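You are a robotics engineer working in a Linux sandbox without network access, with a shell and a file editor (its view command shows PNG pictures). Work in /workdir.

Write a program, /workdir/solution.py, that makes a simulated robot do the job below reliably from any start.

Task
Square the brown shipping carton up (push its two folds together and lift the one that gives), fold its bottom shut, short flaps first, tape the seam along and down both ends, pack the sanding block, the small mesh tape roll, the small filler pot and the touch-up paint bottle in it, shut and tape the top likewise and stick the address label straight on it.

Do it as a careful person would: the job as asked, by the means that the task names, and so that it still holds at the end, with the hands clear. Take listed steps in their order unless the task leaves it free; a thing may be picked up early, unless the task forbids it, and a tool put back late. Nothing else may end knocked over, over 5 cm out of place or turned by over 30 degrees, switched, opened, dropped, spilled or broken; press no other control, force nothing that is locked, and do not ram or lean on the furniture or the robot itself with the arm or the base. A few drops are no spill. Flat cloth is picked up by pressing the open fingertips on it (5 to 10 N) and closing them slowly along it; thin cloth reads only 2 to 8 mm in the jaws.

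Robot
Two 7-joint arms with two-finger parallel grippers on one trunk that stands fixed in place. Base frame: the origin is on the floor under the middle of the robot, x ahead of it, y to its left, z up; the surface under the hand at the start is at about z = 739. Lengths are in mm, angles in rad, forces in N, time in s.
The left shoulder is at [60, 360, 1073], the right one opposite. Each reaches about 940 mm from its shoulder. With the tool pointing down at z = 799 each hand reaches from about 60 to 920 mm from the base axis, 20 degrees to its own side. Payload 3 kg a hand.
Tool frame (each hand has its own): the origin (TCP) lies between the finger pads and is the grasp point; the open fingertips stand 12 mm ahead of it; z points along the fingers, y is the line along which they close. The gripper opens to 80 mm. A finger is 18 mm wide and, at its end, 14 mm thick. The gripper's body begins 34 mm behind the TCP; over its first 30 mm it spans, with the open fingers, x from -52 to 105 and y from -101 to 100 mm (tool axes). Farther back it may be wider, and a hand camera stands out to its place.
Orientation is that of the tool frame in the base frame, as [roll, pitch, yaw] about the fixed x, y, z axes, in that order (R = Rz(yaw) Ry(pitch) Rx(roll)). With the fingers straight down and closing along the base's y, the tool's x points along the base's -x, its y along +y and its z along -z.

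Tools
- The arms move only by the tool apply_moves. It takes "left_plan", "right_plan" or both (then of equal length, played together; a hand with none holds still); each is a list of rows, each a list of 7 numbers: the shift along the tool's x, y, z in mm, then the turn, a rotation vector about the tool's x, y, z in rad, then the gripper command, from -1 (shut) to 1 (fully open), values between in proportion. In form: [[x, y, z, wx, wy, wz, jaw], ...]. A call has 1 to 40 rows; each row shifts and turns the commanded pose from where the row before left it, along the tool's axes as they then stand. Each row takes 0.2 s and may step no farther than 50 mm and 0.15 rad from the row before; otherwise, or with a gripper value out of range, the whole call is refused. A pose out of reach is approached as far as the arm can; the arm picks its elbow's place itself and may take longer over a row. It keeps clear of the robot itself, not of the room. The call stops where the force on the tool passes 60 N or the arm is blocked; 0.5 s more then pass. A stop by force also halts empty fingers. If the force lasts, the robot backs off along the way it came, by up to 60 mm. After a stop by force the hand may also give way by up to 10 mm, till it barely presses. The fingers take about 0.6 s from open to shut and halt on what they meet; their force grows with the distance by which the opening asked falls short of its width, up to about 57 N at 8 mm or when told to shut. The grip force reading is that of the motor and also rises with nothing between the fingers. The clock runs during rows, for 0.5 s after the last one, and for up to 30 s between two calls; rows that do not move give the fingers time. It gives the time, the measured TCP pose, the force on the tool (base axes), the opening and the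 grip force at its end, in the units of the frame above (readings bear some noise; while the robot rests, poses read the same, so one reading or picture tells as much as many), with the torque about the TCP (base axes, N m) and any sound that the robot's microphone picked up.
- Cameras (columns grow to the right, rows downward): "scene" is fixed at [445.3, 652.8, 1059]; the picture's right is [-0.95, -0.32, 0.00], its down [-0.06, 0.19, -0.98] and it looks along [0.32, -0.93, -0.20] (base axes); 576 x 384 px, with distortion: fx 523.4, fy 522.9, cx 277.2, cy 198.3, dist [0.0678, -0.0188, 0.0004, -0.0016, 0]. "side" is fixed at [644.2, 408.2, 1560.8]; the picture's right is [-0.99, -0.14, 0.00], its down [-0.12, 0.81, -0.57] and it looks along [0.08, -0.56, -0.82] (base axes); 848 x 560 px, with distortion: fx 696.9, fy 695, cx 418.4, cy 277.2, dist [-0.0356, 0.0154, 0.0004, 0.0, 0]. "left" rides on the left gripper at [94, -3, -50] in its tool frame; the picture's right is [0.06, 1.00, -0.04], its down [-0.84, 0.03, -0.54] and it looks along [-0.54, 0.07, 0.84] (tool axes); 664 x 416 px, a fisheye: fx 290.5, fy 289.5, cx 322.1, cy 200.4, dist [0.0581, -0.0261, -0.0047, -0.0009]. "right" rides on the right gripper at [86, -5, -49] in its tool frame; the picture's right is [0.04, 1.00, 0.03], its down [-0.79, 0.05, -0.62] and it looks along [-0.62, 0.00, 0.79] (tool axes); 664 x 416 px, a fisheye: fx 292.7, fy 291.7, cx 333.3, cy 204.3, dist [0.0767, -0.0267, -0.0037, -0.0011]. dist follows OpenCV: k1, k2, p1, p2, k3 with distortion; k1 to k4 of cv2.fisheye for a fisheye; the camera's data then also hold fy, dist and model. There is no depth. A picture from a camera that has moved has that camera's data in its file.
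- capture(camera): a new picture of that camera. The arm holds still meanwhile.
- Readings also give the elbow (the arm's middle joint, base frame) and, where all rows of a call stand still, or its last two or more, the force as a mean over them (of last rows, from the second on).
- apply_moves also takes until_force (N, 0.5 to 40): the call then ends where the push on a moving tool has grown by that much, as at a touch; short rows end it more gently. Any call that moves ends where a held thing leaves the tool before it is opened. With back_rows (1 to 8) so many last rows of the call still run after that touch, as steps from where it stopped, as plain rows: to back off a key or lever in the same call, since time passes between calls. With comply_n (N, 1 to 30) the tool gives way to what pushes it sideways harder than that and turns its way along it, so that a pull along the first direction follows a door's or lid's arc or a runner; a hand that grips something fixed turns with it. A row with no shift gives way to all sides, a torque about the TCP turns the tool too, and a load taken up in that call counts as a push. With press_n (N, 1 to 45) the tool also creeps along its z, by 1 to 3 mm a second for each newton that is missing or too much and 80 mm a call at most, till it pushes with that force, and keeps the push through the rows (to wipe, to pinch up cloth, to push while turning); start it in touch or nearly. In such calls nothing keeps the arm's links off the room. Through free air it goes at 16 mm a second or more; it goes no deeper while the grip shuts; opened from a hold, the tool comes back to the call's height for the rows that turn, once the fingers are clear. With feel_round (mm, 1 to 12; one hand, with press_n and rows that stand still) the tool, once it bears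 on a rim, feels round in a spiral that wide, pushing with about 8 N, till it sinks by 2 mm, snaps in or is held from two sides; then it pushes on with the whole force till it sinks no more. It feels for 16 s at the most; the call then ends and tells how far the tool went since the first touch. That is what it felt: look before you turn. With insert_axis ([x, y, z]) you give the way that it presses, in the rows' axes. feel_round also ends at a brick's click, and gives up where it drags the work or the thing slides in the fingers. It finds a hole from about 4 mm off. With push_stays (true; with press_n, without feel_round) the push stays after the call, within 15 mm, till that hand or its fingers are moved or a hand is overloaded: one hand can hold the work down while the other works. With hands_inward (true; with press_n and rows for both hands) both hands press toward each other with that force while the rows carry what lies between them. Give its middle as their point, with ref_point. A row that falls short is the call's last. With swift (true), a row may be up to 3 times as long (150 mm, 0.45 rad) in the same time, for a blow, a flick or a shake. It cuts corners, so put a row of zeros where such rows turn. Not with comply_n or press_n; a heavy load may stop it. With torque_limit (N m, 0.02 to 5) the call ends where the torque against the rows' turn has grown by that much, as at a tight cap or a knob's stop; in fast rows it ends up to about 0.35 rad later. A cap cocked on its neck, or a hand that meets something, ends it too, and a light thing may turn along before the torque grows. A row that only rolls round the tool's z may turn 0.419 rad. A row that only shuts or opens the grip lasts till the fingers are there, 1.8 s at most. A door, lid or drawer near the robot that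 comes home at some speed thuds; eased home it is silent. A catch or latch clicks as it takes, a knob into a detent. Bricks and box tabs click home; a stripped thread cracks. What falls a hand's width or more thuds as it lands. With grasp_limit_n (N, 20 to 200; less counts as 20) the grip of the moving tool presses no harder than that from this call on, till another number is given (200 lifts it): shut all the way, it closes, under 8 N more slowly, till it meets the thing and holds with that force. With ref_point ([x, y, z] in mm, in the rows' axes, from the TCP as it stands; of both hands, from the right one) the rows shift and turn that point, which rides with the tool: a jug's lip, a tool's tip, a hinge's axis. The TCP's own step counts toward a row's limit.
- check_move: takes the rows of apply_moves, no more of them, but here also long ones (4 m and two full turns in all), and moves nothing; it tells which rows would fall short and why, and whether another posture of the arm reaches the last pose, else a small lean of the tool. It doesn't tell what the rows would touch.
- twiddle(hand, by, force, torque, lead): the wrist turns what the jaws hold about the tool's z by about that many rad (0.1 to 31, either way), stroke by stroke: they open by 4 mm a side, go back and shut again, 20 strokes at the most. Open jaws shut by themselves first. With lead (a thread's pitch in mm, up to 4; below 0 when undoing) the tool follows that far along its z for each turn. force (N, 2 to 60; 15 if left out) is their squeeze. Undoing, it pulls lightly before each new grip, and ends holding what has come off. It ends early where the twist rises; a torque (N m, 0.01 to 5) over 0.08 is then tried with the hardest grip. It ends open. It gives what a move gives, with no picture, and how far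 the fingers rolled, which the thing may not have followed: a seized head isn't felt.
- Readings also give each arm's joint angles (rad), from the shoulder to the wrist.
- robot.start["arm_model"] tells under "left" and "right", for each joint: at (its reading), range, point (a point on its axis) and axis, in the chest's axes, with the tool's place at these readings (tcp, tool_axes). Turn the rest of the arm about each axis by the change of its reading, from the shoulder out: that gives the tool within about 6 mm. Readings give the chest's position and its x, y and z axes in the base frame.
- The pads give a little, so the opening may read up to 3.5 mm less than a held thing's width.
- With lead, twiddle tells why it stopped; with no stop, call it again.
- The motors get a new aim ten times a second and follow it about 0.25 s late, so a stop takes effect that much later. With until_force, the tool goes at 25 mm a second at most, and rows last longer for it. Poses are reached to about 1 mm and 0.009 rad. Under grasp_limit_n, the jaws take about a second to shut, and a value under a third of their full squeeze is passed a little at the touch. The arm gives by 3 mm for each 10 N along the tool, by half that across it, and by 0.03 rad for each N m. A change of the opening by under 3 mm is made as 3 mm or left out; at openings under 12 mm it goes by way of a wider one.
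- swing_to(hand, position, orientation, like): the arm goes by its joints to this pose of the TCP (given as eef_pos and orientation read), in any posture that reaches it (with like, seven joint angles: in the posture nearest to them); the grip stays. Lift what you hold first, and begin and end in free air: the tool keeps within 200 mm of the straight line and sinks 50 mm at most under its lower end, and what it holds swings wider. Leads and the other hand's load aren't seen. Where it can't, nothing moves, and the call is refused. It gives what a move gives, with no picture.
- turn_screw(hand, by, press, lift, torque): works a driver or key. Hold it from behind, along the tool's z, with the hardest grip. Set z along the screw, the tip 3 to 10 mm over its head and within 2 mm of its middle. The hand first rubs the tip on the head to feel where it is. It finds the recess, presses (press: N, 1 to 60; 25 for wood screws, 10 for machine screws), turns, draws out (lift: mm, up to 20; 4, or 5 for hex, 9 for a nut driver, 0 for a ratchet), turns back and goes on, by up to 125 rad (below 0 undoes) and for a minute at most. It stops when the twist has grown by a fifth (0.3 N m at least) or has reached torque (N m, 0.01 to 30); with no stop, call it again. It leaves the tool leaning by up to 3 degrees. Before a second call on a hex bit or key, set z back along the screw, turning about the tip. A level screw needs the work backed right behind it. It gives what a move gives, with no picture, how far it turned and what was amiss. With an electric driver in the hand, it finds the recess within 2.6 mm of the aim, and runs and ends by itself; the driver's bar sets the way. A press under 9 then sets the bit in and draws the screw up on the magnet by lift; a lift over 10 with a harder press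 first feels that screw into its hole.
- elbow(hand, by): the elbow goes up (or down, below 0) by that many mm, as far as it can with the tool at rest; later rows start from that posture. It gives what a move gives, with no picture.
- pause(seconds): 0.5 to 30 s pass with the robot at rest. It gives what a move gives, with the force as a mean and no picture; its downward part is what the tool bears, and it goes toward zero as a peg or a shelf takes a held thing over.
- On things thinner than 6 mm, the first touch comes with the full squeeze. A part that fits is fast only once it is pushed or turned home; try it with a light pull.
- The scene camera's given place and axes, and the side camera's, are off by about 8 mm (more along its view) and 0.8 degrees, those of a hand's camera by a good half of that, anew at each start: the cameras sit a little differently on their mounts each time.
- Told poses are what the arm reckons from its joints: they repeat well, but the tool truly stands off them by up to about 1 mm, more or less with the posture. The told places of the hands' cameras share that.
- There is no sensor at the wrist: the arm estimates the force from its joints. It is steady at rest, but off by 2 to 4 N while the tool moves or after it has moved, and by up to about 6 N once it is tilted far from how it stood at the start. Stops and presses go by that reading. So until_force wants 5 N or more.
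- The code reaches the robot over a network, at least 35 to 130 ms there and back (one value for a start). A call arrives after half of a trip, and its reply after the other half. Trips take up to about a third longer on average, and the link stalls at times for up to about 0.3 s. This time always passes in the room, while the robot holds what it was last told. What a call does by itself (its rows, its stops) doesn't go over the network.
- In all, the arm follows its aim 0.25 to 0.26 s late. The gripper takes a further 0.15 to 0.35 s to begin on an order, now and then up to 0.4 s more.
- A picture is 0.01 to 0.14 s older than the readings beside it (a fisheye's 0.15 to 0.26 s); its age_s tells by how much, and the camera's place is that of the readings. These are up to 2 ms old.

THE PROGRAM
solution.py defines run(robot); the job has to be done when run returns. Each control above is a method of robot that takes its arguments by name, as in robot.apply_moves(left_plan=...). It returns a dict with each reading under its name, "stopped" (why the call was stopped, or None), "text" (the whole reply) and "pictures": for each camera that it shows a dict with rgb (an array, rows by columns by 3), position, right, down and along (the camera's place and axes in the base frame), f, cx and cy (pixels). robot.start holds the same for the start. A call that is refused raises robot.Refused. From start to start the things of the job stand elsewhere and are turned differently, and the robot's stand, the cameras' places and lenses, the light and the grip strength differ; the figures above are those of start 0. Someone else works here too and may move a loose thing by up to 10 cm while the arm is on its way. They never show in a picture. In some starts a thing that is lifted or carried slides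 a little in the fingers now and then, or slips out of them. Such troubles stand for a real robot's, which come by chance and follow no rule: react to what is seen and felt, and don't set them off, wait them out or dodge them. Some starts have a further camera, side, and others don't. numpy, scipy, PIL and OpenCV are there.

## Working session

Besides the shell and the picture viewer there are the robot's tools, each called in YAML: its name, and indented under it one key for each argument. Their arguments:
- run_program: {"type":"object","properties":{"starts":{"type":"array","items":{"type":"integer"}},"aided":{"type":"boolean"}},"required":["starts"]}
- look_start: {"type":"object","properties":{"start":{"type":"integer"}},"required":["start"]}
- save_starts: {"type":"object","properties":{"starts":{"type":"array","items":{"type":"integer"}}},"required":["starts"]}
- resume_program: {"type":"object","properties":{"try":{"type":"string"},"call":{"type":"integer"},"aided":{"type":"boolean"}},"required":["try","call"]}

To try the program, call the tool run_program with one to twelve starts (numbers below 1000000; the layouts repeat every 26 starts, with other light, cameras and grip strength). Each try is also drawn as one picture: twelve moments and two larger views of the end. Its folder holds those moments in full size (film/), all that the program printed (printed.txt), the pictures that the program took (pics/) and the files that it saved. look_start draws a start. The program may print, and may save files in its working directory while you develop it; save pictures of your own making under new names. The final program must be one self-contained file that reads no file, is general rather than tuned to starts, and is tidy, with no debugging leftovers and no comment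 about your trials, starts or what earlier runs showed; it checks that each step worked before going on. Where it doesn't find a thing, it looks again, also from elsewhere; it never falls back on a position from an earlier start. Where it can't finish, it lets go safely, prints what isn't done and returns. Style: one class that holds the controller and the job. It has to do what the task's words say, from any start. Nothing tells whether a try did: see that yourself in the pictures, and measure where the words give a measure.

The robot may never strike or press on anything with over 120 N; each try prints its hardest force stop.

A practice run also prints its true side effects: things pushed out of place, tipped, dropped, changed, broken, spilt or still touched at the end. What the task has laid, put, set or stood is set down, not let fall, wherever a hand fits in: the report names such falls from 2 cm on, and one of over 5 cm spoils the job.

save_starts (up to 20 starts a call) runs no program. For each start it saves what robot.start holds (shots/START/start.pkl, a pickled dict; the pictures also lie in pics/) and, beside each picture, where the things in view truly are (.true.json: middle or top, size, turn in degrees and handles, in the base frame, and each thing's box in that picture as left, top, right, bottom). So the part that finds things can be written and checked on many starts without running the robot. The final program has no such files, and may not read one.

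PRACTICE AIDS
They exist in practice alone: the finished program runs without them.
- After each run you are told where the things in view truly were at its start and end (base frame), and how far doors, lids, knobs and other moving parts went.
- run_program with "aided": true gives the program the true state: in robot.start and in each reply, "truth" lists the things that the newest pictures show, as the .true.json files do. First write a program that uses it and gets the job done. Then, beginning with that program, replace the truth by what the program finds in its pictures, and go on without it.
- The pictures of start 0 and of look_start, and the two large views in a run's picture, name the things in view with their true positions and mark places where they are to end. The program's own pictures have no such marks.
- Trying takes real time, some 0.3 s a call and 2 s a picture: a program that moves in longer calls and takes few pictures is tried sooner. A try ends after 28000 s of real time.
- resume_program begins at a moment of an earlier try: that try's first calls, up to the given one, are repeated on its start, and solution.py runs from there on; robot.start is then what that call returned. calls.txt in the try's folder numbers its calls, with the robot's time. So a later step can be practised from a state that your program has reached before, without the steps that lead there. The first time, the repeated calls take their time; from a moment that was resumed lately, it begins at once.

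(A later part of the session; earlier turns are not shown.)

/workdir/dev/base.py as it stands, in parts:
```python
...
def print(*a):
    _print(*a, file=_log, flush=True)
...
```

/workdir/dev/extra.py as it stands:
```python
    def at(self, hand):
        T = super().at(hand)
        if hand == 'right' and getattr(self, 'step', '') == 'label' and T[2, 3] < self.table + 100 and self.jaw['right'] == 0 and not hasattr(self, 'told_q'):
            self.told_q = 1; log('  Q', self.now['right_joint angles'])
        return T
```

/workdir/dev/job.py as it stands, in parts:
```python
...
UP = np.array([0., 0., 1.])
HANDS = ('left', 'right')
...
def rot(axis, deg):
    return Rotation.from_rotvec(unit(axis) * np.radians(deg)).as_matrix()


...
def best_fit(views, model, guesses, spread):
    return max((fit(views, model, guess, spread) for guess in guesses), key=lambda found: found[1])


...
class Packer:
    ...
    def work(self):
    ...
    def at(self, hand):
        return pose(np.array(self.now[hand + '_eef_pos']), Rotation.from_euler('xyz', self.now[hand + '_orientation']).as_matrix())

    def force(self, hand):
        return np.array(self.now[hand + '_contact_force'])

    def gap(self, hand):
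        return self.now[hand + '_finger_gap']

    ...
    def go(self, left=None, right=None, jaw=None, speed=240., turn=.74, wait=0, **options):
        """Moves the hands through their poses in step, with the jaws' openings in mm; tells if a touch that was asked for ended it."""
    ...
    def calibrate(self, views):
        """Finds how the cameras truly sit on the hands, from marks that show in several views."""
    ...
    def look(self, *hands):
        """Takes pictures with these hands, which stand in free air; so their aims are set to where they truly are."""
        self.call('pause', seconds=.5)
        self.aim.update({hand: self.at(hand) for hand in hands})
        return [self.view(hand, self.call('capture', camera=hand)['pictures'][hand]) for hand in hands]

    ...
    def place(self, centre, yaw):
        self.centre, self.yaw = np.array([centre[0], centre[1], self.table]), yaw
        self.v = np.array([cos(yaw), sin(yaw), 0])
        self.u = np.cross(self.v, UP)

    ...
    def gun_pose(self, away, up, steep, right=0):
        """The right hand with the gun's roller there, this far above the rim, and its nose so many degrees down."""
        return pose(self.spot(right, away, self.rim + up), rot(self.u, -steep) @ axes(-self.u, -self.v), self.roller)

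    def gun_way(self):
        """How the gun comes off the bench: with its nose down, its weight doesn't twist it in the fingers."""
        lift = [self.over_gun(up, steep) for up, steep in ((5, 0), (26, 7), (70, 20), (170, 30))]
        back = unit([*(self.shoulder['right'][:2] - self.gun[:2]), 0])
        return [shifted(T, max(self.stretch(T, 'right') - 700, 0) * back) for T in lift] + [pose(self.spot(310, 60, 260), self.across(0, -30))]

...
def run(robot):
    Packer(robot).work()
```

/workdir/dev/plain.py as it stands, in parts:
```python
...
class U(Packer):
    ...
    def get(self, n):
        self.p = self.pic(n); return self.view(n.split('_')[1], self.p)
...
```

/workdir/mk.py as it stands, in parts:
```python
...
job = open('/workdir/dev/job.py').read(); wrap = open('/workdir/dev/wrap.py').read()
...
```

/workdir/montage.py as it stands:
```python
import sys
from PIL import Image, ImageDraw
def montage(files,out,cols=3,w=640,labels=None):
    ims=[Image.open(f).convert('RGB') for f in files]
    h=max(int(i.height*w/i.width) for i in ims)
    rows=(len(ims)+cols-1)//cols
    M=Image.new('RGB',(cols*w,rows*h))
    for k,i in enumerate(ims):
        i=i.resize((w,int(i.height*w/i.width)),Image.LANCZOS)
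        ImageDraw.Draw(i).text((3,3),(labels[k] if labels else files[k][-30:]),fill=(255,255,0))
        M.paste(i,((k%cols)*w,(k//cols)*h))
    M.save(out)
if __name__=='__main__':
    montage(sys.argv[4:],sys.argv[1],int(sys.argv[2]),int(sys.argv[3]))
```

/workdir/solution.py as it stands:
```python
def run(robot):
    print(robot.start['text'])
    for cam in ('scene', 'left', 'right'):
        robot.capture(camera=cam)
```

```bash
cd /workdir && cp dev/job.py solution.py; cat dev/plain.py; ls dev/c2*.py; cat dev/c22.py 2>/dev/null | head -50; cat dev/c20.py | head -50
```

```text
"""Views from the pictures of an unaided run."""
import sys, glob, json, os; sys.path.insert(0, '/workdir/dev')
from job import *
from data import draw
np.set_printoptions(precision=1, suppress=True, linewidth=200)
class U(Packer):
    def __init__(self, run):
        self.dir = '/workdir/runs/%s/pics/' % run
        self.names = sorted((os.path.basename(p)[:-4] for p in glob.glob(self.dir + '*.png') if '000_' not in p), key=lambda p: int(p.split('_')[0]))
        self.mount = {h: np.zeros(6) for h in HANDS}; self.table = 739.; self.attempt = 0
        self.rel = {h: np.linalg.inv(self.cam(self.pic(n))) @ self.lookout(*at) for h, n, at in zip(HANDS, self.names, ((520, 250, 280), (520, -450, 280)))}
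        self.queue = list(self.names)
    def pic(self, n): return dict(json.load(open(self.dir + n + '.json')), rgb=cv2.imread(self.dir + n + '.png')[..., ::-1].copy())
    def cam(self, p): return pose(np.array(p['position']), np.column_stack([p[k] for k in ('right', 'down', 'along')]))
    def at(self, h): return self.cam(self.p) @ self.rel[h]
    def gap(self, h): return 80
    def go(self, *a, **k): pass
    def get(self, n):
        self.p = self.pic(n); return self.view(n.split('_')[1], self.p)
    def look(self, *hands): return [self.get(self.queue.pop(0)) for _ in hands]
dev/c2.py
dev/c20.py
dev/c21.py
dev/c22.py
dev/c23.py
from c21 import *
for run in ('097_start2607','093_start104'):
    u=U(run); V=[u.get(n) for n in u.names[:8]]; N,P=matches(V); misses=misser(u,V,P)
    errors=np.zeros(12)
    for gate in (15,5,2,1.2):
        near=abs(misses(errors))<gate
        S=least_squares(lambda e: np.r_[misses(e)[near], e / 10], errors, loss='cauchy', f_scale=gate / 4); errors=S.x
        print(gate,errors[6:],S.nfev,S.status,'jac max',abs(S.jac).max(0),S.optimality)
    m=misses(errors); J=np.array([(misses(errors+d*.01)-m)/.01 for d in np.eye(12)]); print(abs(J[:,near]).max(1))
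import scipy; print(scipy.__version__)
from plain import *
from looks import show
ims=[]
for run,names in (('097_start2607',('005_right','165_right')),('097_start2608',('005_right',))):
    u=U(run)
    u.calibrate([u.get(n) for n in u.names[:8]]); print(u.mount, np.linalg.inv(u.rel['right'])[:3,3])
    for n in names:
        v=u.get(n); im=draw(v,np.zeros((0,2,3))+np.zeros((1,2,3)),z=1.3); T=u.at('right')
        for s in (-1,1):
            for x in (-9,9):
                for z in (12,-12):
                    p=pixels(v,T[:3]@[x,40*s,z,1]); cv2.circle(im,tuple((p*1.3).astype(int).tolist()),2,(0,255,255),-1)
        ims.append(im[330:] if n[:3]=='005' else im[100:])
show(ims,1,863)
```

```bash
cd /workdir/dev && cat > c24.py <<'E'
from plain import *
import pickle
out=[]
for d in sorted(glob.glob('/workdir/runs/'+sys.argv[1])):
    run=os.path.basename(d); u=U(run)
    u.calibrate([u.get(n) for n in u.names[:8]])
    row=[]
    for n in u.names:
        if 'right' not in n: continue
        im=cv2.imread(u.dir+n+'.png').astype(float)+8
        a=im[20:120,230:440].reshape(-1,3); r=np.log(a[:,2]/a[:,1])
        if np.mean((r>.55)|(a.max(1)<26))>.9:
            v=u.get(n)
            num,c=best_fit([v],u.handle_edges,[[y,z,y,z] for y in (-6,0,6) for z in (0,12,24)],[5,9,6,12])
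            row.append('%s:%.0f,%.0f(%.2f)'%(n[:3],num[1],num[3],c))
    print(run,' '.join(row),flush=True)
E
(OMP_NUM_THREADS=1 python3 c24.py '099_*' > /tmp/a.txt &  OMP_NUM_THREADS=1 python3 c24.py '09[67]_*' > /tmp/b.txt; wait); cat /tmp/a.txt /tmp/b.txt
```

```text
099_start5203 
099_start5207 
099_start5209 
099_start5211 
099_start5214 
099_start5216 
099_start5217 
099_start5219 
099_start5221 175:-0,1(0.87) 197:-0,1(0.91) 199:-0,1(0.90) 504:-0,1(0.86) 525:-0,0(0.86) 527:-0,0(0.87)
099_start5222 
099_start5223 209:10,13(0.20) 230:1,5(0.40) 233:-0,5(0.20)
099_start5225 
096_start2600 
096_start2601 173:-0,-0(0.76) 194:-0,-0(0.84) 196:-0,-0(0.82) 504:0,1(0.80) 525:0,1(0.84) 527:0,1(0.83)
096_start2602 
096_start2604 
096_start2605 
096_start2606 
096_start2610 
096_start2611 
096_start2614 
096_start2615 
096_start2619 
096_start2624 
097_start2603 
097_start2607 
097_start2608 
097_start2609 240:-0,0(0.95) 261:-1,0(1.05) 263:-1,0(1.06) 565:-1,-0(0.96) 586:-1,0(0.96) 588:-1,0(0.95)
097_start2612 
097_start2613 
097_start2616 
097_start2617 174:-1,-0(0.86) 196:-1,-0(0.87) 198:-1,-0(0.87) 552:-1,-0(0.84) 573:-1,-0(0.91) 575:-1,-0(0.91)
097_start2618 
097_start2620 
097_start2623 
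097_start2625 172:1,1(0.63) 193:1,1(0.73) 196:1,1(0.73) 538:0,1(0.59) 559:0,1(0.76) 561:0,1(0.73)
```

```bash
cd /workdir/dev && sed -i 's/a=im\[20:120,230:440\]/a=im[30:130,285:385]/; s/(r>.55)|(a.max(1)<26))>.9/(r>.45)|(a.max(1)<26))>.85/' c24.py && (OMP_NUM_THREADS=1 python3 c24.py '099_*' > /tmp/a.txt &  OMP_NUM_THREADS=1 python3 c24.py '09[67]_*' > /tmp/b.txt; wait); cat /tmp/a.txt /tmp/b.txt
```

```text
099_start5203 504:-1,-2(0.64) 525:-2,-2(0.74) 527:-2,-2(0.75)
099_start5207 174:1,1(1.03) 195:1,1(1.15) 197:1,1(1.14) 499:2,2(0.99) 519:2,2(1.07) 521:1,2(1.09)
099_start5209 207:1,2(0.92) 228:1,1(0.97) 230:1,1(0.96) 534:1,2(0.92) 554:1,1(0.94) 556:1,1(0.95)
099_start5211 238:-1,0(1.15) 259:-1,-1(1.15) 261:-1,-1(1.16) 606:-1,-0(1.06) 627:-2,-1(1.14) 629:-2,-0(1.12)
099_start5214 
099_start5216 174:-1,-1(0.68)
099_start5217 178:5,5(0.90) 223:5,5(0.89) 245:5,5(0.81) 247:4,5(0.85) 594:5,5(0.86) 615:4,7(0.78) 662:4,5(0.86) 683:3,6(0.78) 685:3,6(0.77)
099_start5219 180:-1,1(0.72) 202:-1,0(0.81) 204:-1,1(0.80) 509:0,2(0.71) 530:0,2(0.79) 532:0,2(0.79)
099_start5221 175:-0,1(0.87) 197:-0,1(0.91) 199:-0,1(0.90) 504:-0,1(0.86) 525:-0,0(0.86) 527:-0,0(0.87)
099_start5222 175:0,0(0.85) 197:-1,1(0.79) 199:-0,0(0.79) 541:0,0(0.84) 561:-0,1(0.79) 563:-0,1(0.79)
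099_start5223 209:10,13(0.20) 230:1,5(0.40) 233:-0,5(0.20)
099_start5225 
096_start2600 
096_start2601 173:-0,-0(0.76) 194:-0,-0(0.84) 196:-0,-0(0.82) 504:0,1(0.80) 525:0,1(0.84) 527:0,1(0.83)
096_start2602 169:-1,0(1.01) 191:-0,-0(1.11) 193:-0,-0(1.11) 498:-1,-0(1.02) 519:-1,-0(1.02) 521:-1,-0(1.02)
096_start2604 175:-1,-0(0.90) 197:-1,-0(0.89) 199:-1,-0(0.88) 541:-1,-1(0.91) 562:-1,-0(0.84) 564:-1,-0(0.83)
096_start2605 174:-3,-2(0.71) 196:-3,-3(0.81) 198:-3,-3(0.81) 504:-0,0(0.75) 524:-1,0(0.81) 526:-1,0(0.81)
096_start2606 172:-3,-2(0.88) 193:-3,-2(0.84) 196:-3,-2(0.84) 500:-2,-2(0.85) 521:-3,-2(0.81) 523:-3,-2(0.81)
096_start2610 176:2,3(1.04) 198:2,3(1.01) 200:2,3(1.00) 541:1,3(0.98) 561:2,2(0.96) 564:2,2(0.97)
096_start2611 243:-1,-1(1.10) 264:-1,-1(1.17) 266:-1,-1(1.16) 567:-0,-0(1.11) 587:-0,-0(0.99) 590:-0,-0(0.99)
096_start2614 
096_start2615 175:1,2(0.99) 197:1,2(0.97) 199:1,2(0.95) 504:1,2(1.00) 525:1,2(0.99) 527:1,2(0.99)
096_start2619 179:-1,0(0.86) 200:-1,0(0.93) 203:-1,0(0.93) 507:-1,1(0.86) 528:-1,0(0.92) 530:-1,1(0.90)
096_start2624 029:-4,3(0.27) 180:2,3(1.02) 202:2,2(1.10) 204:2,3(1.11) 549:1,2(1.03) 569:1,2(1.08) 571:1,2(1.08)
097_start2603 
097_start2607 176:-2,-2(0.92) 222:-3,-3(0.91) 267:-3,-3(0.91) 312:-4,-4(0.91) 360:-2,-3(0.88) 404:-2,-2(0.89)
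097_start2608 208:2,2(0.98) 230:1,1(0.97) 232:1,1(0.97) 535:2,1(0.94) 555:1,1(0.83) 557:1,1(0.84)
097_start2609 240:-0,0(0.95) 261:-1,0(1.05) 263:-1,0(1.06) 565:-1,-0(0.96) 586:-1,0(0.96) 588:-1,0(0.95)
097_start2612 210:-2,-1(1.01) 231:-2,-1(1.01) 233:-2,-1(1.00) 618:-3,-2(0.97) 639:-3,-2(0.96) 641:-3,-2(0.93)
097_start2613 210:-1,-1(0.69) 232:-1,-1(0.75) 234:-1,-1(0.74) 536:-2,-1(0.70) 557:-2,-1(0.76) 559:-2,-1(0.78)
097_start2616 
097_start2617 174:-1,-0(0.86) 196:-1,-0(0.87) 198:-1,-0(0.87) 552:-1,-0(0.84) 573:-1,-0(0.91) 575:-1,-0(0.91)
097_start2618 171:0,-0(1.08) 193:-1,1(1.04) 195:-0,0(1.08) 500:-0,-1(1.07) 520:-1,-0(0.97) 522:-1,-1(0.97)
097_start2620 206:-1,0(0.95) 228:-1,0(0.95) 230:-1,0(0.94) 530:-1,-0(0.97) 550:-1,-1(0.92) 553:-1,-1(0.92)
097_start2623 575:1,2(0.88) 596:1,1(0.74) 598:1,1(0.74)
097_start2625 172:1,1(0.63) 193:1,1(0.73) 196:1,1(0.73) 538:0,1(0.59) 559:0,1(0.76) 561:0,1(0.73)
```

```bash
cd /workdir/dev && cat > c24.py <<'E'
from plain import *
for d in sorted(sum((glob.glob('/workdir/runs/'+a) for a in sys.argv[1:]),[])):
    run=os.path.basename(d); u=U(run)
    u.calibrate([u.get(n) for n in u.names[:8]])
    u.gap=lambda h:22
    s=''.join(n.split('_')[1][0] for n in u.names); row=[]
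    for m in re.finditer('(?=rrrlrr)',s):
        for n in (u.names[m.start()+2],u.names[m.start()+4]):
            v=u.get(n)
            num,c=best_fit([v],u.handle_edges,[[y,z,y,z] for y in (-6,0,6) for z in (0,12,24)],[5,9,6,12])
            mid=v.tone[100:200,320:350].mean((0,1))
            row.append('%s:%.0f,%.0f(%.2f|%.1f)'%(n[:3],num[1],num[3],c,mid[0]))
    print(run,' '.join(row),flush=True)
E
(OMP_NUM_THREADS=1 python3 c24.py '099_*' '086_*' > /tmp/a.txt &  OMP_NUM_THREADS=1 python3 c24.py '09[67]_*' > /tmp/b.txt; wait); cat /tmp/a.txt /tmp/b.txt
```

```text
086_start10403 171:2,1(0.76|4.4) 193:1,1(0.82|4.1) 472:1,1(0.77|4.4) 492:1,1(0.77|4.1) 554:9,-13(0.52|4.1) 571:-1,-0(0.16|4.3)
086_start13004 171:-0,-1(0.91|4.2) 193:-3,2(0.77|3.9) 472:0,-0(0.92|4.2) 492:0,-0(0.75|4.0) 558:21,24(0.57|4.4) 584:11,14(0.12|4.7)
086_start15605 171:1,0(0.91|4.6) 192:1,0(0.89|4.2) 471:0,-1(0.84|4.5) 492:-0,-1(0.81|4.2) 557:35,26(0.56|4.6) 583:28,12(0.52|4.9)
086_start18206 171:-0,-0(0.81|4.4) 193:0,-1(0.76|4.3) 471:-0,-0(0.81|4.3) 492:-1,-0(0.81|4.2) 553:19,-4(0.93|4.5) 574:13,8(0.18|4.9)
086_start20807 171:-1,-2(0.87|4.5) 193:-2,-1(0.74|4.2)
086_start23408 208:-1,-2(0.84|4.4) 229:-2,-1(0.84|4.1) 506:-1,-1(0.91|4.5) 526:-1,-1(0.79|4.1) 592:17,14(0.64|5.0) 618:5,2(0.19|4.6)
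086_start26009 207:1,1(1.03|4.4) 229:1,1(0.94|4.2) 505:1,0(1.00|4.6) 526:0,0(0.89|4.0) 587:20,-3(0.92|4.0) 607:0,-10(0.49|4.7)
086_start28610 171:0,0(0.90|4.2) 192:0,0(0.81|4.2) 471:2,1(0.90|4.3) 492:2,1(0.75|4.2) 553:19,7(0.62|4.1) 572:24,4(0.29|4.5)
086_start31211 245:1,1(0.84|4.3) 266:0,1(0.84|4.0) 570:2,1(0.84|4.2) 591:1,1(0.94|4.1) 656:23,26(0.68|4.2) 683:2,-2(0.27|4.5)
086_start33812 170:0,0(0.91|4.3) 191:0,0(0.94|4.1) 470:-0,-0(0.95|4.4) 490:-1,-0(0.90|4.1) 552:21,-1(0.75|4.0) 571:2,3(0.24|4.4)
086_start5201 170:0,-1(1.12|4.5) 191:-0,-1(0.96|4.2) 469:1,0(1.15|4.4) 490:0,0(0.94|4.1) 556:21,23(0.82|4.7) 584:-2,-3(0.25|4.8)
086_start7802 172:-1,-1(1.15|4.2) 193:-0,-1(1.07|4.0) 472:-0,-0(1.12|4.2) 492:-0,-0(0.91|4.0) 558:20,23(0.72|4.1) 589:-2,5(0.20|4.5)
099_start5203 176:-0,-1(0.64|4.3) 197:-2,-0(0.72|3.9) 504:-0,-2(0.61|4.3) 525:-2,-1(0.59|3.9) 588:23,20(0.52|4.0) 601:3,-9(0.57|4.6)
099_start5207 174:2,1(0.89|4.5) 195:2,1(1.09|4.2) 499:2,2(0.96|4.3) 519:2,2(0.99|4.2)
099_start5209 207:1,1(0.85|4.2) 228:1,1(0.86|4.0) 534:1,1(0.88|4.1) 554:1,1(0.83|4.0) 617:30,18(0.56|4.1) 634:23,29(0.14|4.6)
099_start5211 238:-0,-1(1.15|4.2) 259:-1,-1(1.10|4.1) 606:-1,-1(1.11|4.3) 627:-1,-1(1.04|4.1)
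099_start5214 171:0,-2(0.61|4.7) 193:-0,-2(0.63|4.3) 499:1,-1(0.60|4.7) 520:-0,-1(0.68|4.4)
099_start5216 174:-1,-1(0.69|4.3) 196:-3,0(0.65|3.9) 548:0,-1(0.67|4.4) 568:-2,1(0.64|4.0) 631:23,24(0.45|3.8) 648:-2,-8(0.51|4.6)
099_start5217 223:5,5(0.91|4.6) 245:4,6(0.76|4.4) 594:5,5(0.88|4.5) 615:3,7(0.73|4.4) 662:4,5(0.81|4.7) 683:3,6(0.73|4.3) 746:19,-2(0.83|4.2) 762:3,-7(0.62|4.7)
099_start5219 180:0,0(0.70|4.3) 202:0,-0(0.74|4.0) 509:1,2(0.66|4.3) 530:1,2(0.73|4.0) 593:19,-4(0.65|3.9) 607:11,10(0.17|4.6)
099_start5221 175:1,-0(0.81|4.3) 197:0,1(0.78|4.3) 504:1,0(0.82|4.5) 525:1,-0(0.73|4.4) 588:20,-2(0.68|4.4) 604:5,-4(0.14|4.8)
099_start5222 175:0,0(0.84|4.3) 197:-0,0(0.78|4.0) 541:0,0(0.78|4.4) 561:-0,0(0.72|4.2) 624:24,19(0.56|4.3) 638:5,-9(0.38|4.8)
099_start5223 209:1,2(0.19|2.4) 230:1,5(0.39|2.2)
099_start5225 175:-0,-1(0.64|4.5) 197:-1,-1(0.75|4.5) 573:0,1(0.64|4.5) 594:0,-0(0.82|4.6)
096_start2600 208:2,-0(1.03|4.7) 229:-0,1(0.96|4.3) 534:2,-0(1.02|4.7) 554:-0,1(0.87|4.3)
096_start2601 173:-0,-0(0.62|2.7) 194:-0,-1(0.64|2.5) 504:0,1(0.71|2.7) 525:0,1(0.70|2.4)
096_start2602 169:-0,-0(0.89|4.4) 191:-0,-0(0.97|4.2) 498:-0,-1(0.87|4.5) 519:-1,-0(0.79|4.2)
096_start2604 175:-1,-0(0.81|4.5) 197:-0,-1(0.80|4.0) 541:-1,-0(0.79|4.6) 562:0,-1(0.67|3.9)
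096_start2605 174:-1,-3(0.75|4.5) 196:-2,-3(0.73|4.0) 504:1,-0(0.76|4.4) 524:-2,2(0.67|4.1)
096_start2606 172:-1,-3(0.84|4.4) 193:-2,-2(0.80|4.2) 500:-1,-3(0.86|4.4) 521:-1,-3(0.73|4.2)
096_start2610 176:2,3(1.00|4.4) 198:3,3(0.97|3.9) 541:2,3(0.97|4.5) 561:3,2(0.87|3.9) 625:25,21(0.47|3.7) 638:16,5(0.16|4.3)
096_start2611 243:-0,-1(1.17|4.3) 264:-1,-1(1.17|3.9) 567:-0,-0(1.13|4.2) 587:-0,-0(0.92|4.1)
096_start2614 173:2,-1(1.03|4.4) 195:-0,0(0.94|4.3) 540:1,0(1.01|4.3) 561:1,-0(0.81|4.2)
096_start2615 175:1,2(0.84|4.3) 197:2,1(0.78|4.1) 504:2,2(0.88|4.4) 525:2,2(0.85|4.1)
096_start2619 179:-1,0(0.83|4.3) 200:-1,-0(0.83|4.0) 507:0,0(0.80|4.3) 528:-1,0(0.79|3.9) 591:17,-4(0.65|3.6) 604:6,-7(0.34|4.5)
096_start2624 180:2,3(1.02|4.2) 202:1,3(1.07|4.0) 549:2,2(0.97|4.3) 569:1,2(0.99|4.0) 632:20,-2(0.85|3.9) 646:0,-9(0.44|4.4)
097_start2603 176:1,0(0.68|4.3) 197:-0,1(0.79|4.4) 549:1,1(0.71|4.5) 570:0,0(0.74|4.3) 633:9,16(0.43|4.1) 646:12,12(0.10|4.4)
097_start2607 
097_start2608 208:3,1(1.04|4.4) 230:1,1(0.96|3.9) 535:2,1(1.04|4.4) 555:1,1(0.81|4.0)
097_start2609 240:-1,0(0.88|4.5) 261:-0,-0(0.84|4.3) 565:-1,-0(0.87|4.6) 586:-1,0(0.76|4.2) 649:22,-1(0.89|4.5) 662:6,-5(0.48|4.6)
097_start2612 210:-1,-1(0.89|4.3) 231:-1,-1(0.90|4.1) 618:-2,-2(0.86|4.2) 639:-2,-3(0.78|4.2) 701:22,18(0.55|4.5) 718:3,-4(0.18|4.8)
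097_start2613 210:1,-2(0.61|4.4) 232:0,-2(0.66|4.3) 536:-0,-2(0.64|4.3) 557:-0,-2(0.70|4.4) 620:19,-3(0.73|4.3) 636:14,16(0.14|4.9)
097_start2616 180:1,-0(0.71|4.5) 202:1,-1(0.84|4.4) 508:1,1(0.74|4.4) 529:1,-1(0.92|4.4) 592:17,3(0.53|3.6) 609:6,15(0.24|4.5)
097_start2617 174:-0,-1(0.71|4.4) 196:-0,-1(0.66|4.3) 552:-0,-1(0.69|4.4) 573:-0,-1(0.75|4.3) 636:18,-4(0.72|4.1) 652:7,-7(0.35|4.6)
097_start2618 171:0,0(1.05|4.5) 193:0,0(1.00|4.1) 500:0,-1(1.04|4.5) 520:0,-1(0.81|4.2)
097_start2620 206:0,-1(0.92|4.5) 228:-0,-1(0.84|4.2) 530:-0,-1(0.89|4.5) 550:-1,-1(0.84|4.1)
097_start2623 212:2,3(0.87|4.1) 234:2,3(0.79|4.2) 575:1,3(0.86|4.1) 596:-0,3(0.71|4.1) 659:10,-13(0.84|4.4) 672:12,16(0.12|4.5)
097_start2625 172:1,1(0.50|2.6) 193:1,1(0.59|2.5) 538:1,0(0.45|2.6) 559:1,-0(0.58|2.5)
```

```bash
cd /workdir && python3 montage.py /tmp/m.png 3 520 runs/097_start2625/pics/{538,559}_right.png runs/099_start5214/pics/{171,193}_right.png runs/099_start5217/pics/{178,615}_right.png
```

```text
(no output)
```

View /tmp/m.png

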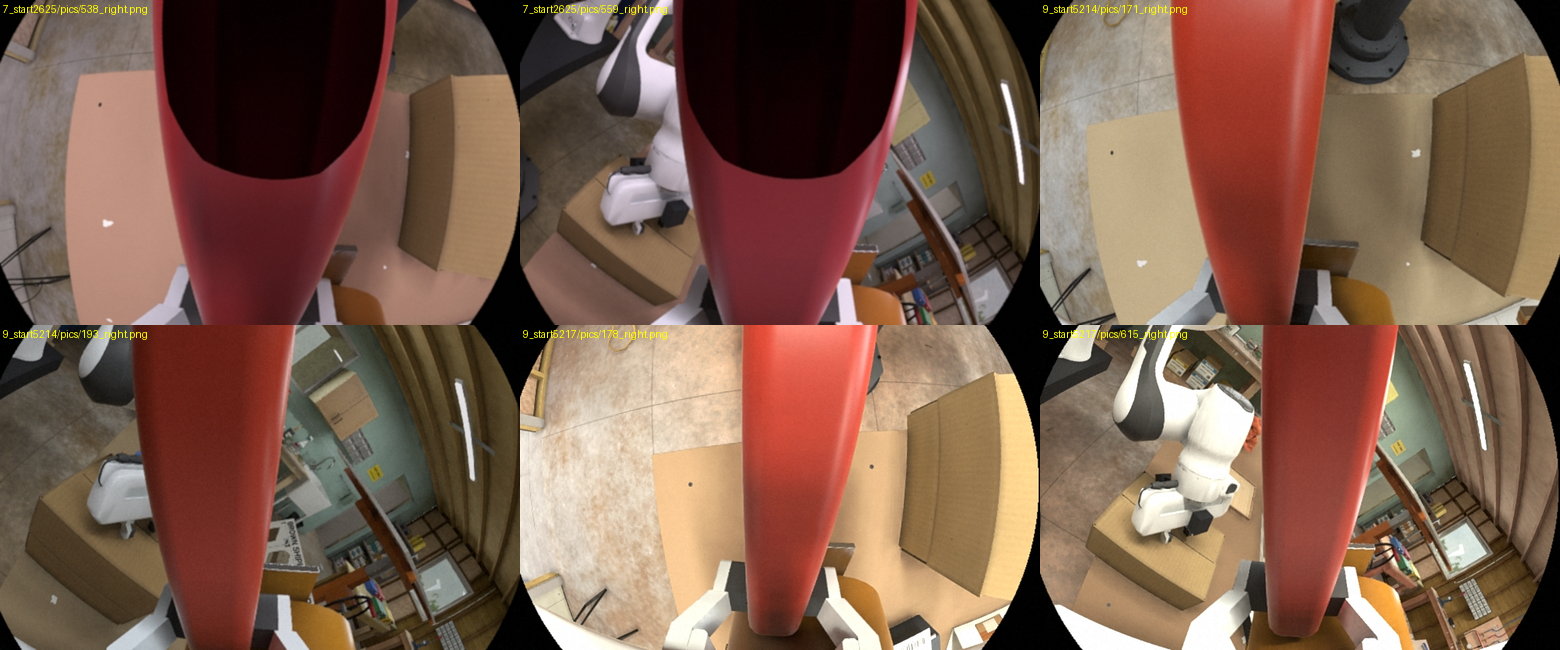

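```bash
cd /workdir/dev && cat > c25.py <<'E'
from plain import *
for d in sorted(sum((glob.glob('/workdir/runs/'+a) for a in sys.argv[1:]),[])):
    run=os.path.basename(d); u=U(run)
    print(run[4:],*[(np.linalg.inv(u.rel[h])[:3,3]).round() for h in HANDS], end=' | ')
E
python3 c25.py '099_*' '09[67]_*' '086_*'; cd ..; cat > solution.py <<'E'
def run(robot):
    print(robot.start['text'])
    for cam in ('scene', 'left', 'right'):
        robot.capture(camera=cam)
E
```

```text
start10403 [ 87.   0. -44.] [ 87.   5. -46.] | start13004 [ 89.  -3. -47.] [ 87.   3. -49.] | start15605 [ 87.   6. -48.] [ 86.  -5. -44.] | start18206 [ 87.  -4. -50.] [ 84.   2. -47.] | start20807 [ 85.   2. -46.] [ 92.  -3. -50.] | start23408 [ 83.  -5. -47.] [ 89.  -1. -45.] | start26009 [ 86.  -4. -45.] [ 86.  -3. -45.] | start28610 [ 83.  -8. -45.] [ 88.   0. -49.] | start31211 [ 83.   2. -46.] [ 91.   5. -50.] | start33812 [ 89.   4. -46.] [ 93.   3. -47.] | start5201 [ 84.   5. -46.] [ 89.  -2. -49.] | start7802 [ 87.  -5. -47.] [ 94.  -0. -48.] | start2600 [ 91.  -1. -50.] [ 93.  -1. -51.] | start2601 [ 85.  -2. -46.] [ 83.  -6. -45.] | start2602 [ 88.  -1. -45.] [ 94.  -4. -50.] | start2604 [ 82.  -5. -46.] [ 93.   1. -48.] | start2605 [ 93.  -3. -49.] [ 91.  -3. -45.] | start2606 [ 88.   4. -49.] [ 92.   1. -49.] | start2610 [ 88.   1. -50.] [ 95.  -2. -49.] | start2611 [ 89.  -1. -45.] [ 89.   3. -47.] | start2614 [ 80.  -1. -44.] [ 88.  -3. -48.] | start2615 [ 91.   1. -48.] [ 89.  -0. -46.] | start2619 [ 89.  -5. -45.] [ 94.  -3. -48.] | start2624 [ 85.  -5. -44.] [ 91.  -1. -47.] | start2603 [ 87.  -6. -47.] [ 86.   5. -46.] | start2607 [ 91.  -6. -49.] [ 86.   3. -47.] | start2608 [ 88.  -2. -45.] [ 91.  -2. -50.] | start2609 [ 90.  -6. -48.] [ 90.  -6. -46.] | start2612 [ 87.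  -6. -48.] [ 88.  -5. -51.] | start2613 [ 88.  -3. -49.] [ 86.   4. -47.] | start2616 [ 90.  -3. -49.] [ 88.   5. -51.] | start2617 [ 90.   2. -50.] [ 86.   0. -47.] | start2618 [ 86.  -5. -50.] [ 89.   1. -46.] | start2620 [ 89.   0. -44.] [ 83.   3. -47.] | start2623 [ 92.   5. -49.] [ 82.   2. -45.] | start2625 [ 85.  -6. -44.] [ 83.   5. -45.] | start5203 [ 88.  -5. -45.] [ 91.  -5. -47.] | start5207 [ 88.  -7. -45.] [ 89.  -3. -51.] | start5209 [ 84.   1. -45.] [ 88.   0. -44.] | start5211 [ 82.  -1. -45.] [ 84.   0. -48.] | start5214 [ 86.   1. -45.] [ 94.   6. -49.] | start5216 [ 90.  -4. -50.] [ 91.  -3. -47.] | start5217 [ 84.  -5. -44.] [ 85.  -5. -48.] | start5219 [ 87.  -4. -45.] [ 90.  -4. -47.] | start5221 [ 90.   7. -45.] [ 88.  -6. -47.] | start5222 [ 89.  -1. -48.] [ 86.  -2. -50.] | start5223 [ 88.  -6. -47.] [ 86.  -4. -45.] | start5225 [ 86.   2. -50.] [ 90.   2. -45.] | 
```

resume_program:
  try: "099_start5223"
  call: 222

```text
start 5223: the program ran to its end; ended at 279 s after 3 calls; force stops 1, the hardest at 73 N; side effects: owner carton back bottom is still touched; owner carton front bottom is still touched; owner gun is still touched; picture: runs/101_start5223/film.png
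truly, at the start (base frame, mm): brown shipping carton middle [713.0, 24.0, 742.0], turned -108.0 degrees; sanding block middle [626.0, 279.0, 760.0], turned -109.0 degrees; brown shipping carton inside top [671.0, 38.0, 828.0], turned -108.0 degrees; small mesh tape roll middle [682.0, 340.0, 769.0], turned 15.0 degrees; small filler pot middle [803.0, 323.0, 771.0], turned 19.0 degrees; touch-up paint bottle middle [750.0, 215.0, 775.0], turned 87.0 degrees; address label middle [890.0, -170.0, 815.0], turned -91.0 degrees; brown shipping carton back wall middle [660.0, -137.0, 751.0], turned to 178.0 degrees (shut 90.0, open 0.0); brown shipping carton back bottom flap middle [571.0, -108.0, 751.0], turned to 0.0 degrees (shut 90.0, open 0.0); brown shipping carton right bottom flap middle [563.0, -142.0, 745.0], turned to -0.0 degrees (shut 90.0, open 0.0); brown shipping carton back top flap middle [749.0, -167.0, 751.0], turned to 0.0 degrees (shut 90.0, open 0.0); brown shipping carton left bottom flap middle [639.0, 86.0, 749.0], turned to 0.0 degrees (shut 90.0, open 0.0); touch-up goods board middle [714.0, 300.0, 746.0], turned -114.0 degrees; brown shipping carton front bottom flap middle [624.0, 54.0, 742.0], turned to 0.0 degrees (shut 90.0, open 0.0); red tape gun middle [747.0, -364.0, 769.0], turned -17.0 degrees; brown shipping carton left wall middle [725.0, 57.0, 749.0], turned to 2.0 degrees (shut 90.0, open 0.0)
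truly, at the end (base frame, mm): brown shipping carton middle [676.0, -23.0, 876.0], turned 157.0 degrees; sanding block middle [626.0, 279.0, 760.0], turned -109.0 degrees; brown shipping carton inside top [643.0, -103.0, 921.0], turned 157.0 degrees; small mesh tape roll middle [682.0, 340.0, 769.0], turned 15.0 degrees; small filler pot middle [803.0, 323.0, 771.0], turned 19.0 degrees; touch-up paint bottle middle [750.0, 215.0, 775.0], turned 87.0 degrees; address label middle [890.0, -170.0, 815.0], turned -91.0 degrees; brown shipping carton back bottom flap middle [620.0, -141.0, 928.0], turned to 88.1 degrees (shut 90.0, open 0.0); brown shipping carton left bottom flap middle [713.0, -131.0, 923.0], turned to 89.7 degrees (shut 90.0, open 0.0); brown shipping carton front bottom flap middle [659.0, -63.0, 928.0], turned to 88.6 degrees (shut 90.0, open 0.0); red tape gun middle [712.0, -362.0, 885.0], turned -60.0 degrees; brown shipping carton right bottom flap middle [566.0, -73.0, 923.0], turned to 89.7 degrees (shut 90.0, open 0.0); brown shipping carton back wall middle [603.0, -180.0, 876.0], turned to 92.3 degrees (shut 90.0, open 0.0); brown shipping carton left wall middle [752.0, -149.0, 876.0], turned to 87.7 degrees (shut 90.0, open 0.0); brown shipping carton right wall middle [527.0, -55.0, 876.0], turned to 87.7 degrees (shut 90.0, open 0.0); brown shipping carton back top flap middle [603.0, -180.0, 783.0], turned to 0.4 degrees (shut 90.0, open 0.0)
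truly, parts that move: brown shipping carton back wall turns from 90 (shut) to 0 (open) degrees: 178 at the start, 89.2 to 178 on the way, 92.3 at the end; brown shipping carton back bottom flap turns from 90 (shut) to 0 (open) degrees: 0 at the start, -0.2 to 90.3 on the way, 88.1 at the end; brown shipping carton right bottom flap turns from 90 (shut) to 0 (open) degrees: -0 at the start, -0 to 93.6 on the way, 89.7 at the end; brown shipping carton back top flap turns from 90 (shut) to 0 (open) degrees: 0 at the start, 0 to 1.9 on the way, 0.4 at the end; brown shipping carton left bottom flap turns from 90 (shut) to 0 (open) degrees: 0 at the start, 0 to 97.7 on the way, 89.7 at the end; brown shipping carton front bottom flap turns from 90 (shut) to 0 (open) degrees: 0 at the start, -4.6 to 90.4 on the way, 88.6 at the end; brown shipping carton left wall turns from 90 (shut) to 0 (open) degrees: 2 at the start, 2 to 90.8 on the way, 87.7 at the end; brown shipping carton left top flap turns from 90 (shut) to 0 (open) degrees: 0 at the start, 0 to 0.1 on the way, 0.1 at the end
time_s: 278.8
left_eef_pos: [655.5, -122.8, 945.1]
left_orientation: [-3.141, 0.398, 2.327]
left_contact_force: [-1.0, -1.0, 7.5]
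left_torque: [0.07, 0.23, -0.1]
left_finger_gap: 41.9
left_finger_force: 0.4
left_joint angles: [0.436, 0.66, 0.278, 1.602, -0.195, 0.513, -0.038]
left_elbow: [282.9, 231.1, 1273.8]
right_eef_pos: [716.7, -373.8, 947.6]
right_orientation: [-3.047, -0.454, 2.803]
right_contact_force: [1.2, -2.0, 1.9]
right_torque: [-0.46, 0.26, 0.03]
right_finger_gap: 23.0
right_finger_force: 57.9
right_joint angles: [-0.084, 0.794, 0.077, 1.154, -0.007, 1.656, 0.302]
right_elbow: [342.9, -377.0, 1236.1]
right joints allow a turn about the tool's z of: [1.92, -4.189]
chest position: [-0.4, -0.3, 1072.9]
chest axes: [[1.0, -0.0001, 0.0002], [0.0001, 1.0, 0.0002], [-0.0002, -0.0002, 1.0]]
stops so far: 1, the hardest at 73 N
stopped in row 26 (right hand): the force on the tool passed its limit at 73 N (the readings are from after the stop); the commanded pose is now the measured one
```

```bash
cd /workdir && cp dev/job.py solution.py; ls runs/101_start5223/pics/*.png; python3 montage.py /tmp/m.png 2 800 $(ls runs/101_start5223/pics/*.png | tail -3) runs/099_start5223/pics/005_right.png
```

```text
runs/101_start5223/pics/253_scene.png
runs/101_start5223/pics/254_left.png
runs/101_start5223/pics/255_right.png
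```

View /tmp/m.png

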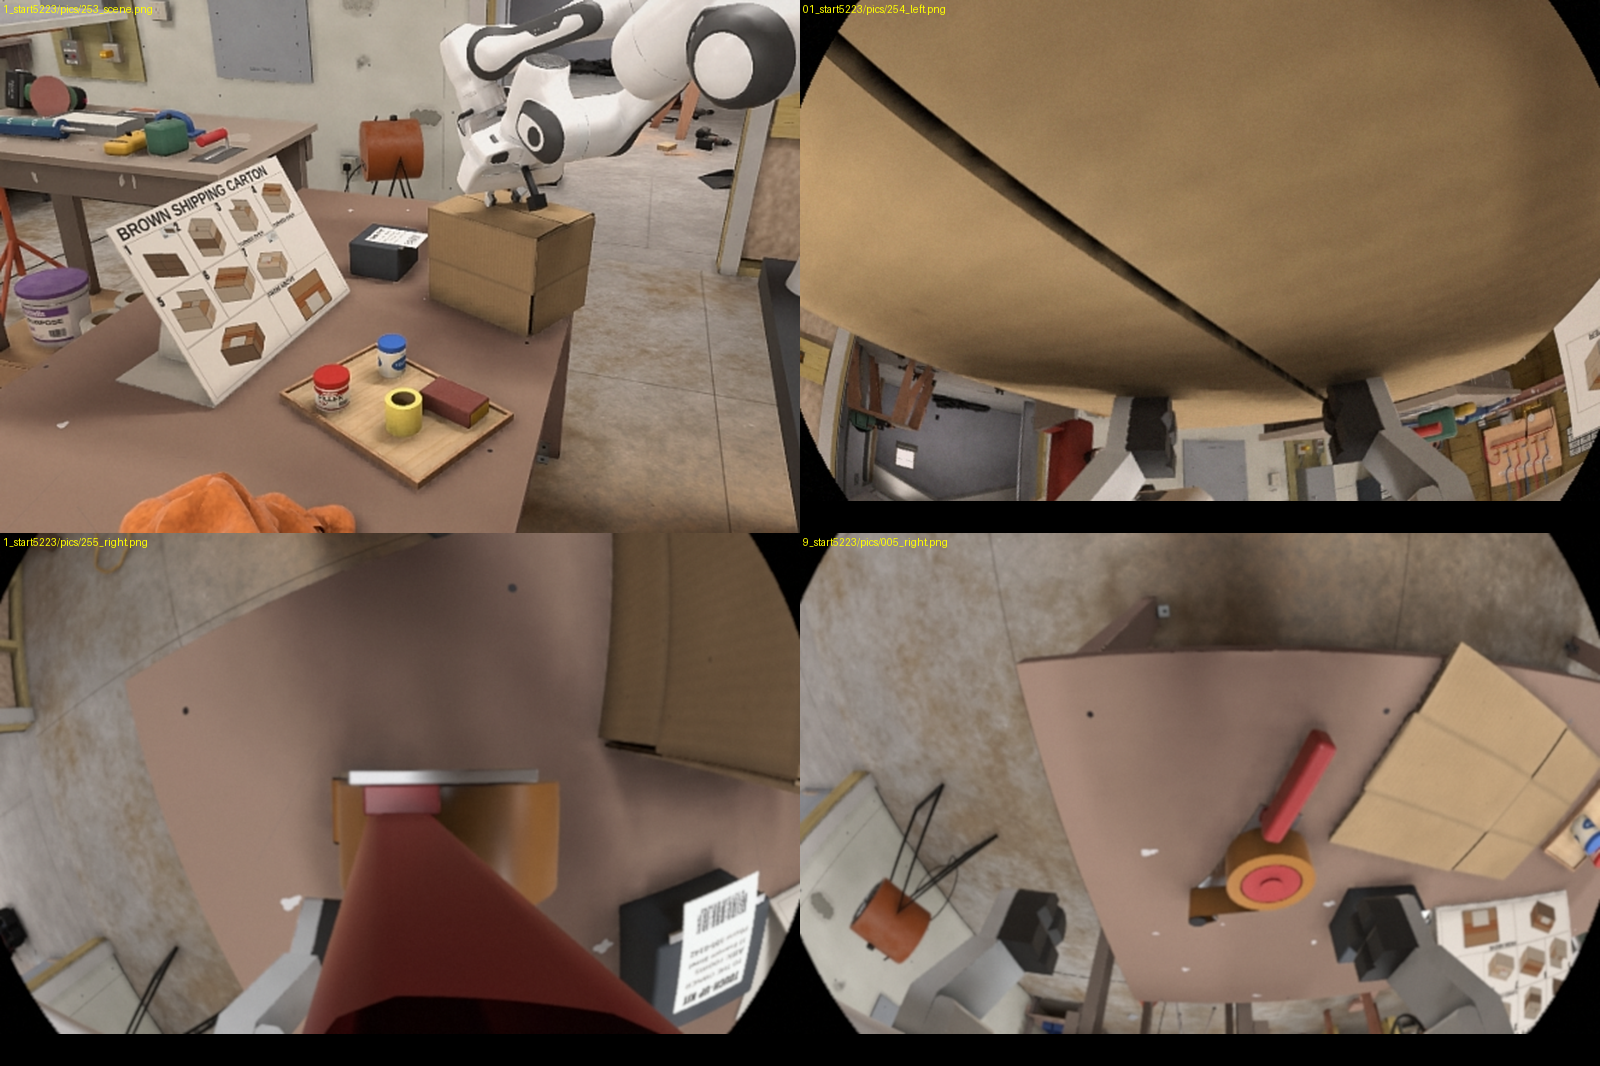

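```bash
cd /workdir && python3 - <<'E'
s=open('dev/job.py').read()
s=s.replace('''    Packer(robot).work()
''','''    p = Packer(robot)
    p.jaw['right'] = 0
    T = p.at('right'); nose = -T[:3, 0]; yaw = np.degrees(np.arctan2(nose[1], nose[0])); side = rot(UP, yaw)[:, 1]
    p.table = T[2, 3] - 29
    p.gun = p.gun_home = np.array([*(T[:3, 3] + 70 * nose + 26 * side)[:2], yaw])
    p.place([650, -70], -10)
    print(T[:3, 3], p.table, p.gun, p.gap('right'), p.now['right_finger_force'])
    def seat(tag):
        n, c = best_fit(p.look('right'), p.handle_edges, [[y, z, y, z] for y in (-6, 0, 6) for z in (0, 12, 24)], [5, 9, 6, 12])
        print(tag, n.round(1), round(c, 2), p.gap('right'), p.now['right_torque'], p.force('right'))
    seat('bench')
    p.go(right=p.gun_way(), speed=120, turn=.45)
    seat('lifted')
    p.go(right=p.gun_pose(120, 280 - p.rim, 45, 220), speed=120, turn=.45)
    seat('rolled')
''')
open('solution.py','w').write(s)
E
grep -n "arm_model" dev/wrap.py mk.py | head
```

```text
(no output)
```

resume_program:
  try: "099_start5223"
  call: 180

```text
start 5223: the program crashed; ended at 231 s after 4 calls; force stops 0; side effects: none; picture: runs/102_start5223/film.png
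truly, at the start (base frame, mm): brown shipping carton middle [713.0, 24.0, 742.0], turned -108.0 degrees; sanding block middle [626.0, 279.0, 760.0], turned -109.0 degrees; brown shipping carton inside top [671.0, 38.0, 828.0], turned -108.0 degrees; small mesh tape roll middle [682.0, 340.0, 769.0], turned 15.0 degrees; small filler pot middle [803.0, 323.0, 771.0], turned 19.0 degrees; touch-up paint bottle middle [750.0, 215.0, 775.0], turned 87.0 degrees; address label middle [890.0, -170.0, 815.0], turned -91.0 degrees; brown shipping carton back wall middle [660.0, -137.0, 751.0], turned to 178.0 degrees (shut 90.0, open 0.0); brown shipping carton back bottom flap middle [571.0, -108.0, 751.0], turned to 0.0 degrees (shut 90.0, open 0.0); brown shipping carton right bottom flap middle [563.0, -142.0, 745.0], turned to -0.0 degrees (shut 90.0, open 0.0); brown shipping carton back top flap middle [749.0, -167.0, 751.0], turned to 0.0 degrees (shut 90.0, open 0.0); brown shipping carton left bottom flap middle [639.0, 86.0, 749.0], turned to 0.0 degrees (shut 90.0, open 0.0); touch-up goods board middle [714.0, 300.0, 746.0], turned -114.0 degrees; brown shipping carton front bottom flap middle [624.0, 54.0, 742.0], turned to 0.0 degrees (shut 90.0, open 0.0); red tape gun middle [747.0, -364.0, 769.0], turned -17.0 degrees; brown shipping carton left wall middle [725.0, 57.0, 749.0], turned to 2.0 degrees (shut 90.0, open 0.0)
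truly, at the end (base frame, mm): brown shipping carton middle [662.0, -32.0, 876.0], turned 169.0 degrees; sanding block middle [626.0, 279.0, 760.0], turned -109.0 degrees; brown shipping carton inside top [645.0, -117.0, 921.0], turned 169.0 degrees; small mesh tape roll middle [682.0, 340.0, 769.0], turned 15.0 degrees; small filler pot middle [803.0, 323.0, 771.0], turned 19.0 degrees; touch-up paint bottle middle [750.0, 215.0, 775.0], turned 87.0 degrees; address label middle [890.0, -170.0, 815.0], turned -91.0 degrees; brown shipping carton back wall middle [622.0, -201.0, 876.0], turned to 92.3 degrees (shut 90.0, open 0.0); red tape gun middle [544.0, -350.0, 781.0], turned 22.0 degrees; brown shipping carton back bottom flap middle [628.0, -171.0, 958.0], turned to 44.7 degrees (shut 90.0, open 0.0); brown shipping carton left bottom flap middle [720.0, -130.0, 924.0], turned to 88.9 degrees (shut 90.0, open 0.0); brown shipping carton left wall middle [762.0, -140.0, 876.0], turned to 87.7 degrees (shut 90.0, open 0.0); brown shipping carton back top flap middle [622.0, -200.0, 783.0], turned to 0.4 degrees (shut 90.0, open 0.0); brown shipping carton left top flap middle [761.0, -140.0, 786.0], turned to 0.1 degrees (shut 90.0, open 0.0); brown shipping carton front bottom flap middle [656.0, -65.0, 954.0], turned to 51.7 degrees (shut 90.0, open 0.0); brown shipping carton right bottom flap middle [565.0, -102.0, 924.0], turned to 88.8 degrees (shut 90.0, open 0.0)
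truly, parts that move: brown shipping carton back wall turns from 90 (shut) to 0 (open) degrees: 178 at the start, 89.2 to 178 on the way, 92.3 at the end; brown shipping carton back bottom flap turns from 90 (shut) to 0 (open) degrees: 0 at the start, -0.2 to 90.3 on the way, 44.7 at the end; brown shipping carton right bottom flap turns from 90 (shut) to 0 (open) degrees: -0 at the start, -0 to 93.6 on the way, 88.8 at the end; brown shipping carton back top flap turns from 90 (shut) to 0 (open) degrees: 0 at the start, 0 to 1.9 on the way, 0.4 at the end; brown shipping carton left bottom flap turns from 90 (shut) to 0 (open) degrees: 0 at the start, 0 to 97.7 on the way, 88.9 at the end; brown shipping carton front bottom flap turns from 90 (shut) to 0 (open) degrees: 0 at the start, -4.6 to 90.4 on the way, 51.7 at the end; brown shipping carton left wall turns from 90 (shut) to 0 (open) degrees: 2 at the start, 2 to 90.8 on the way, 87.7 at the end; brown shipping carton left top flap turns from 90 (shut) to 0 (open) degrees: 0 at the start, 0 to 0.1 on the way, 0.1 at the end
[ 709.8 -370.4  768.8] 739.8 [ 784.33353661 -365.84457246  -16.87891573] 22.1 58.0
bench [-3.6 -4.8 -3.3 -4.1] 0.61 22.1 [0.15, 0.5, 0.01] [2.1 0.  0.7]
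Traceback (most recent call last):
  File "solution.py", line 1161, in run
    p.go(right=p.gun_way(), speed=120, turn=.45)
    ~~~~^^^^^^^^^^^^^^^^^^^^^^^^^^^^^^^^^^^^^^^^
  File "solution.py", line 343, in go
    check('until_force' in options, self.now['stopped'])
    ~~~~~^^^^^^^^^^^^^^^^^^^^^^^^^^^^^^^^^^^^^^^^^^^^^^^
  File "solution.py", line 40, in check
    raise RuntimeError(complaint)
RuntimeError: stopped in row 12 (right hand): the held thing left the tool; the commanded pose is now the measured one
```

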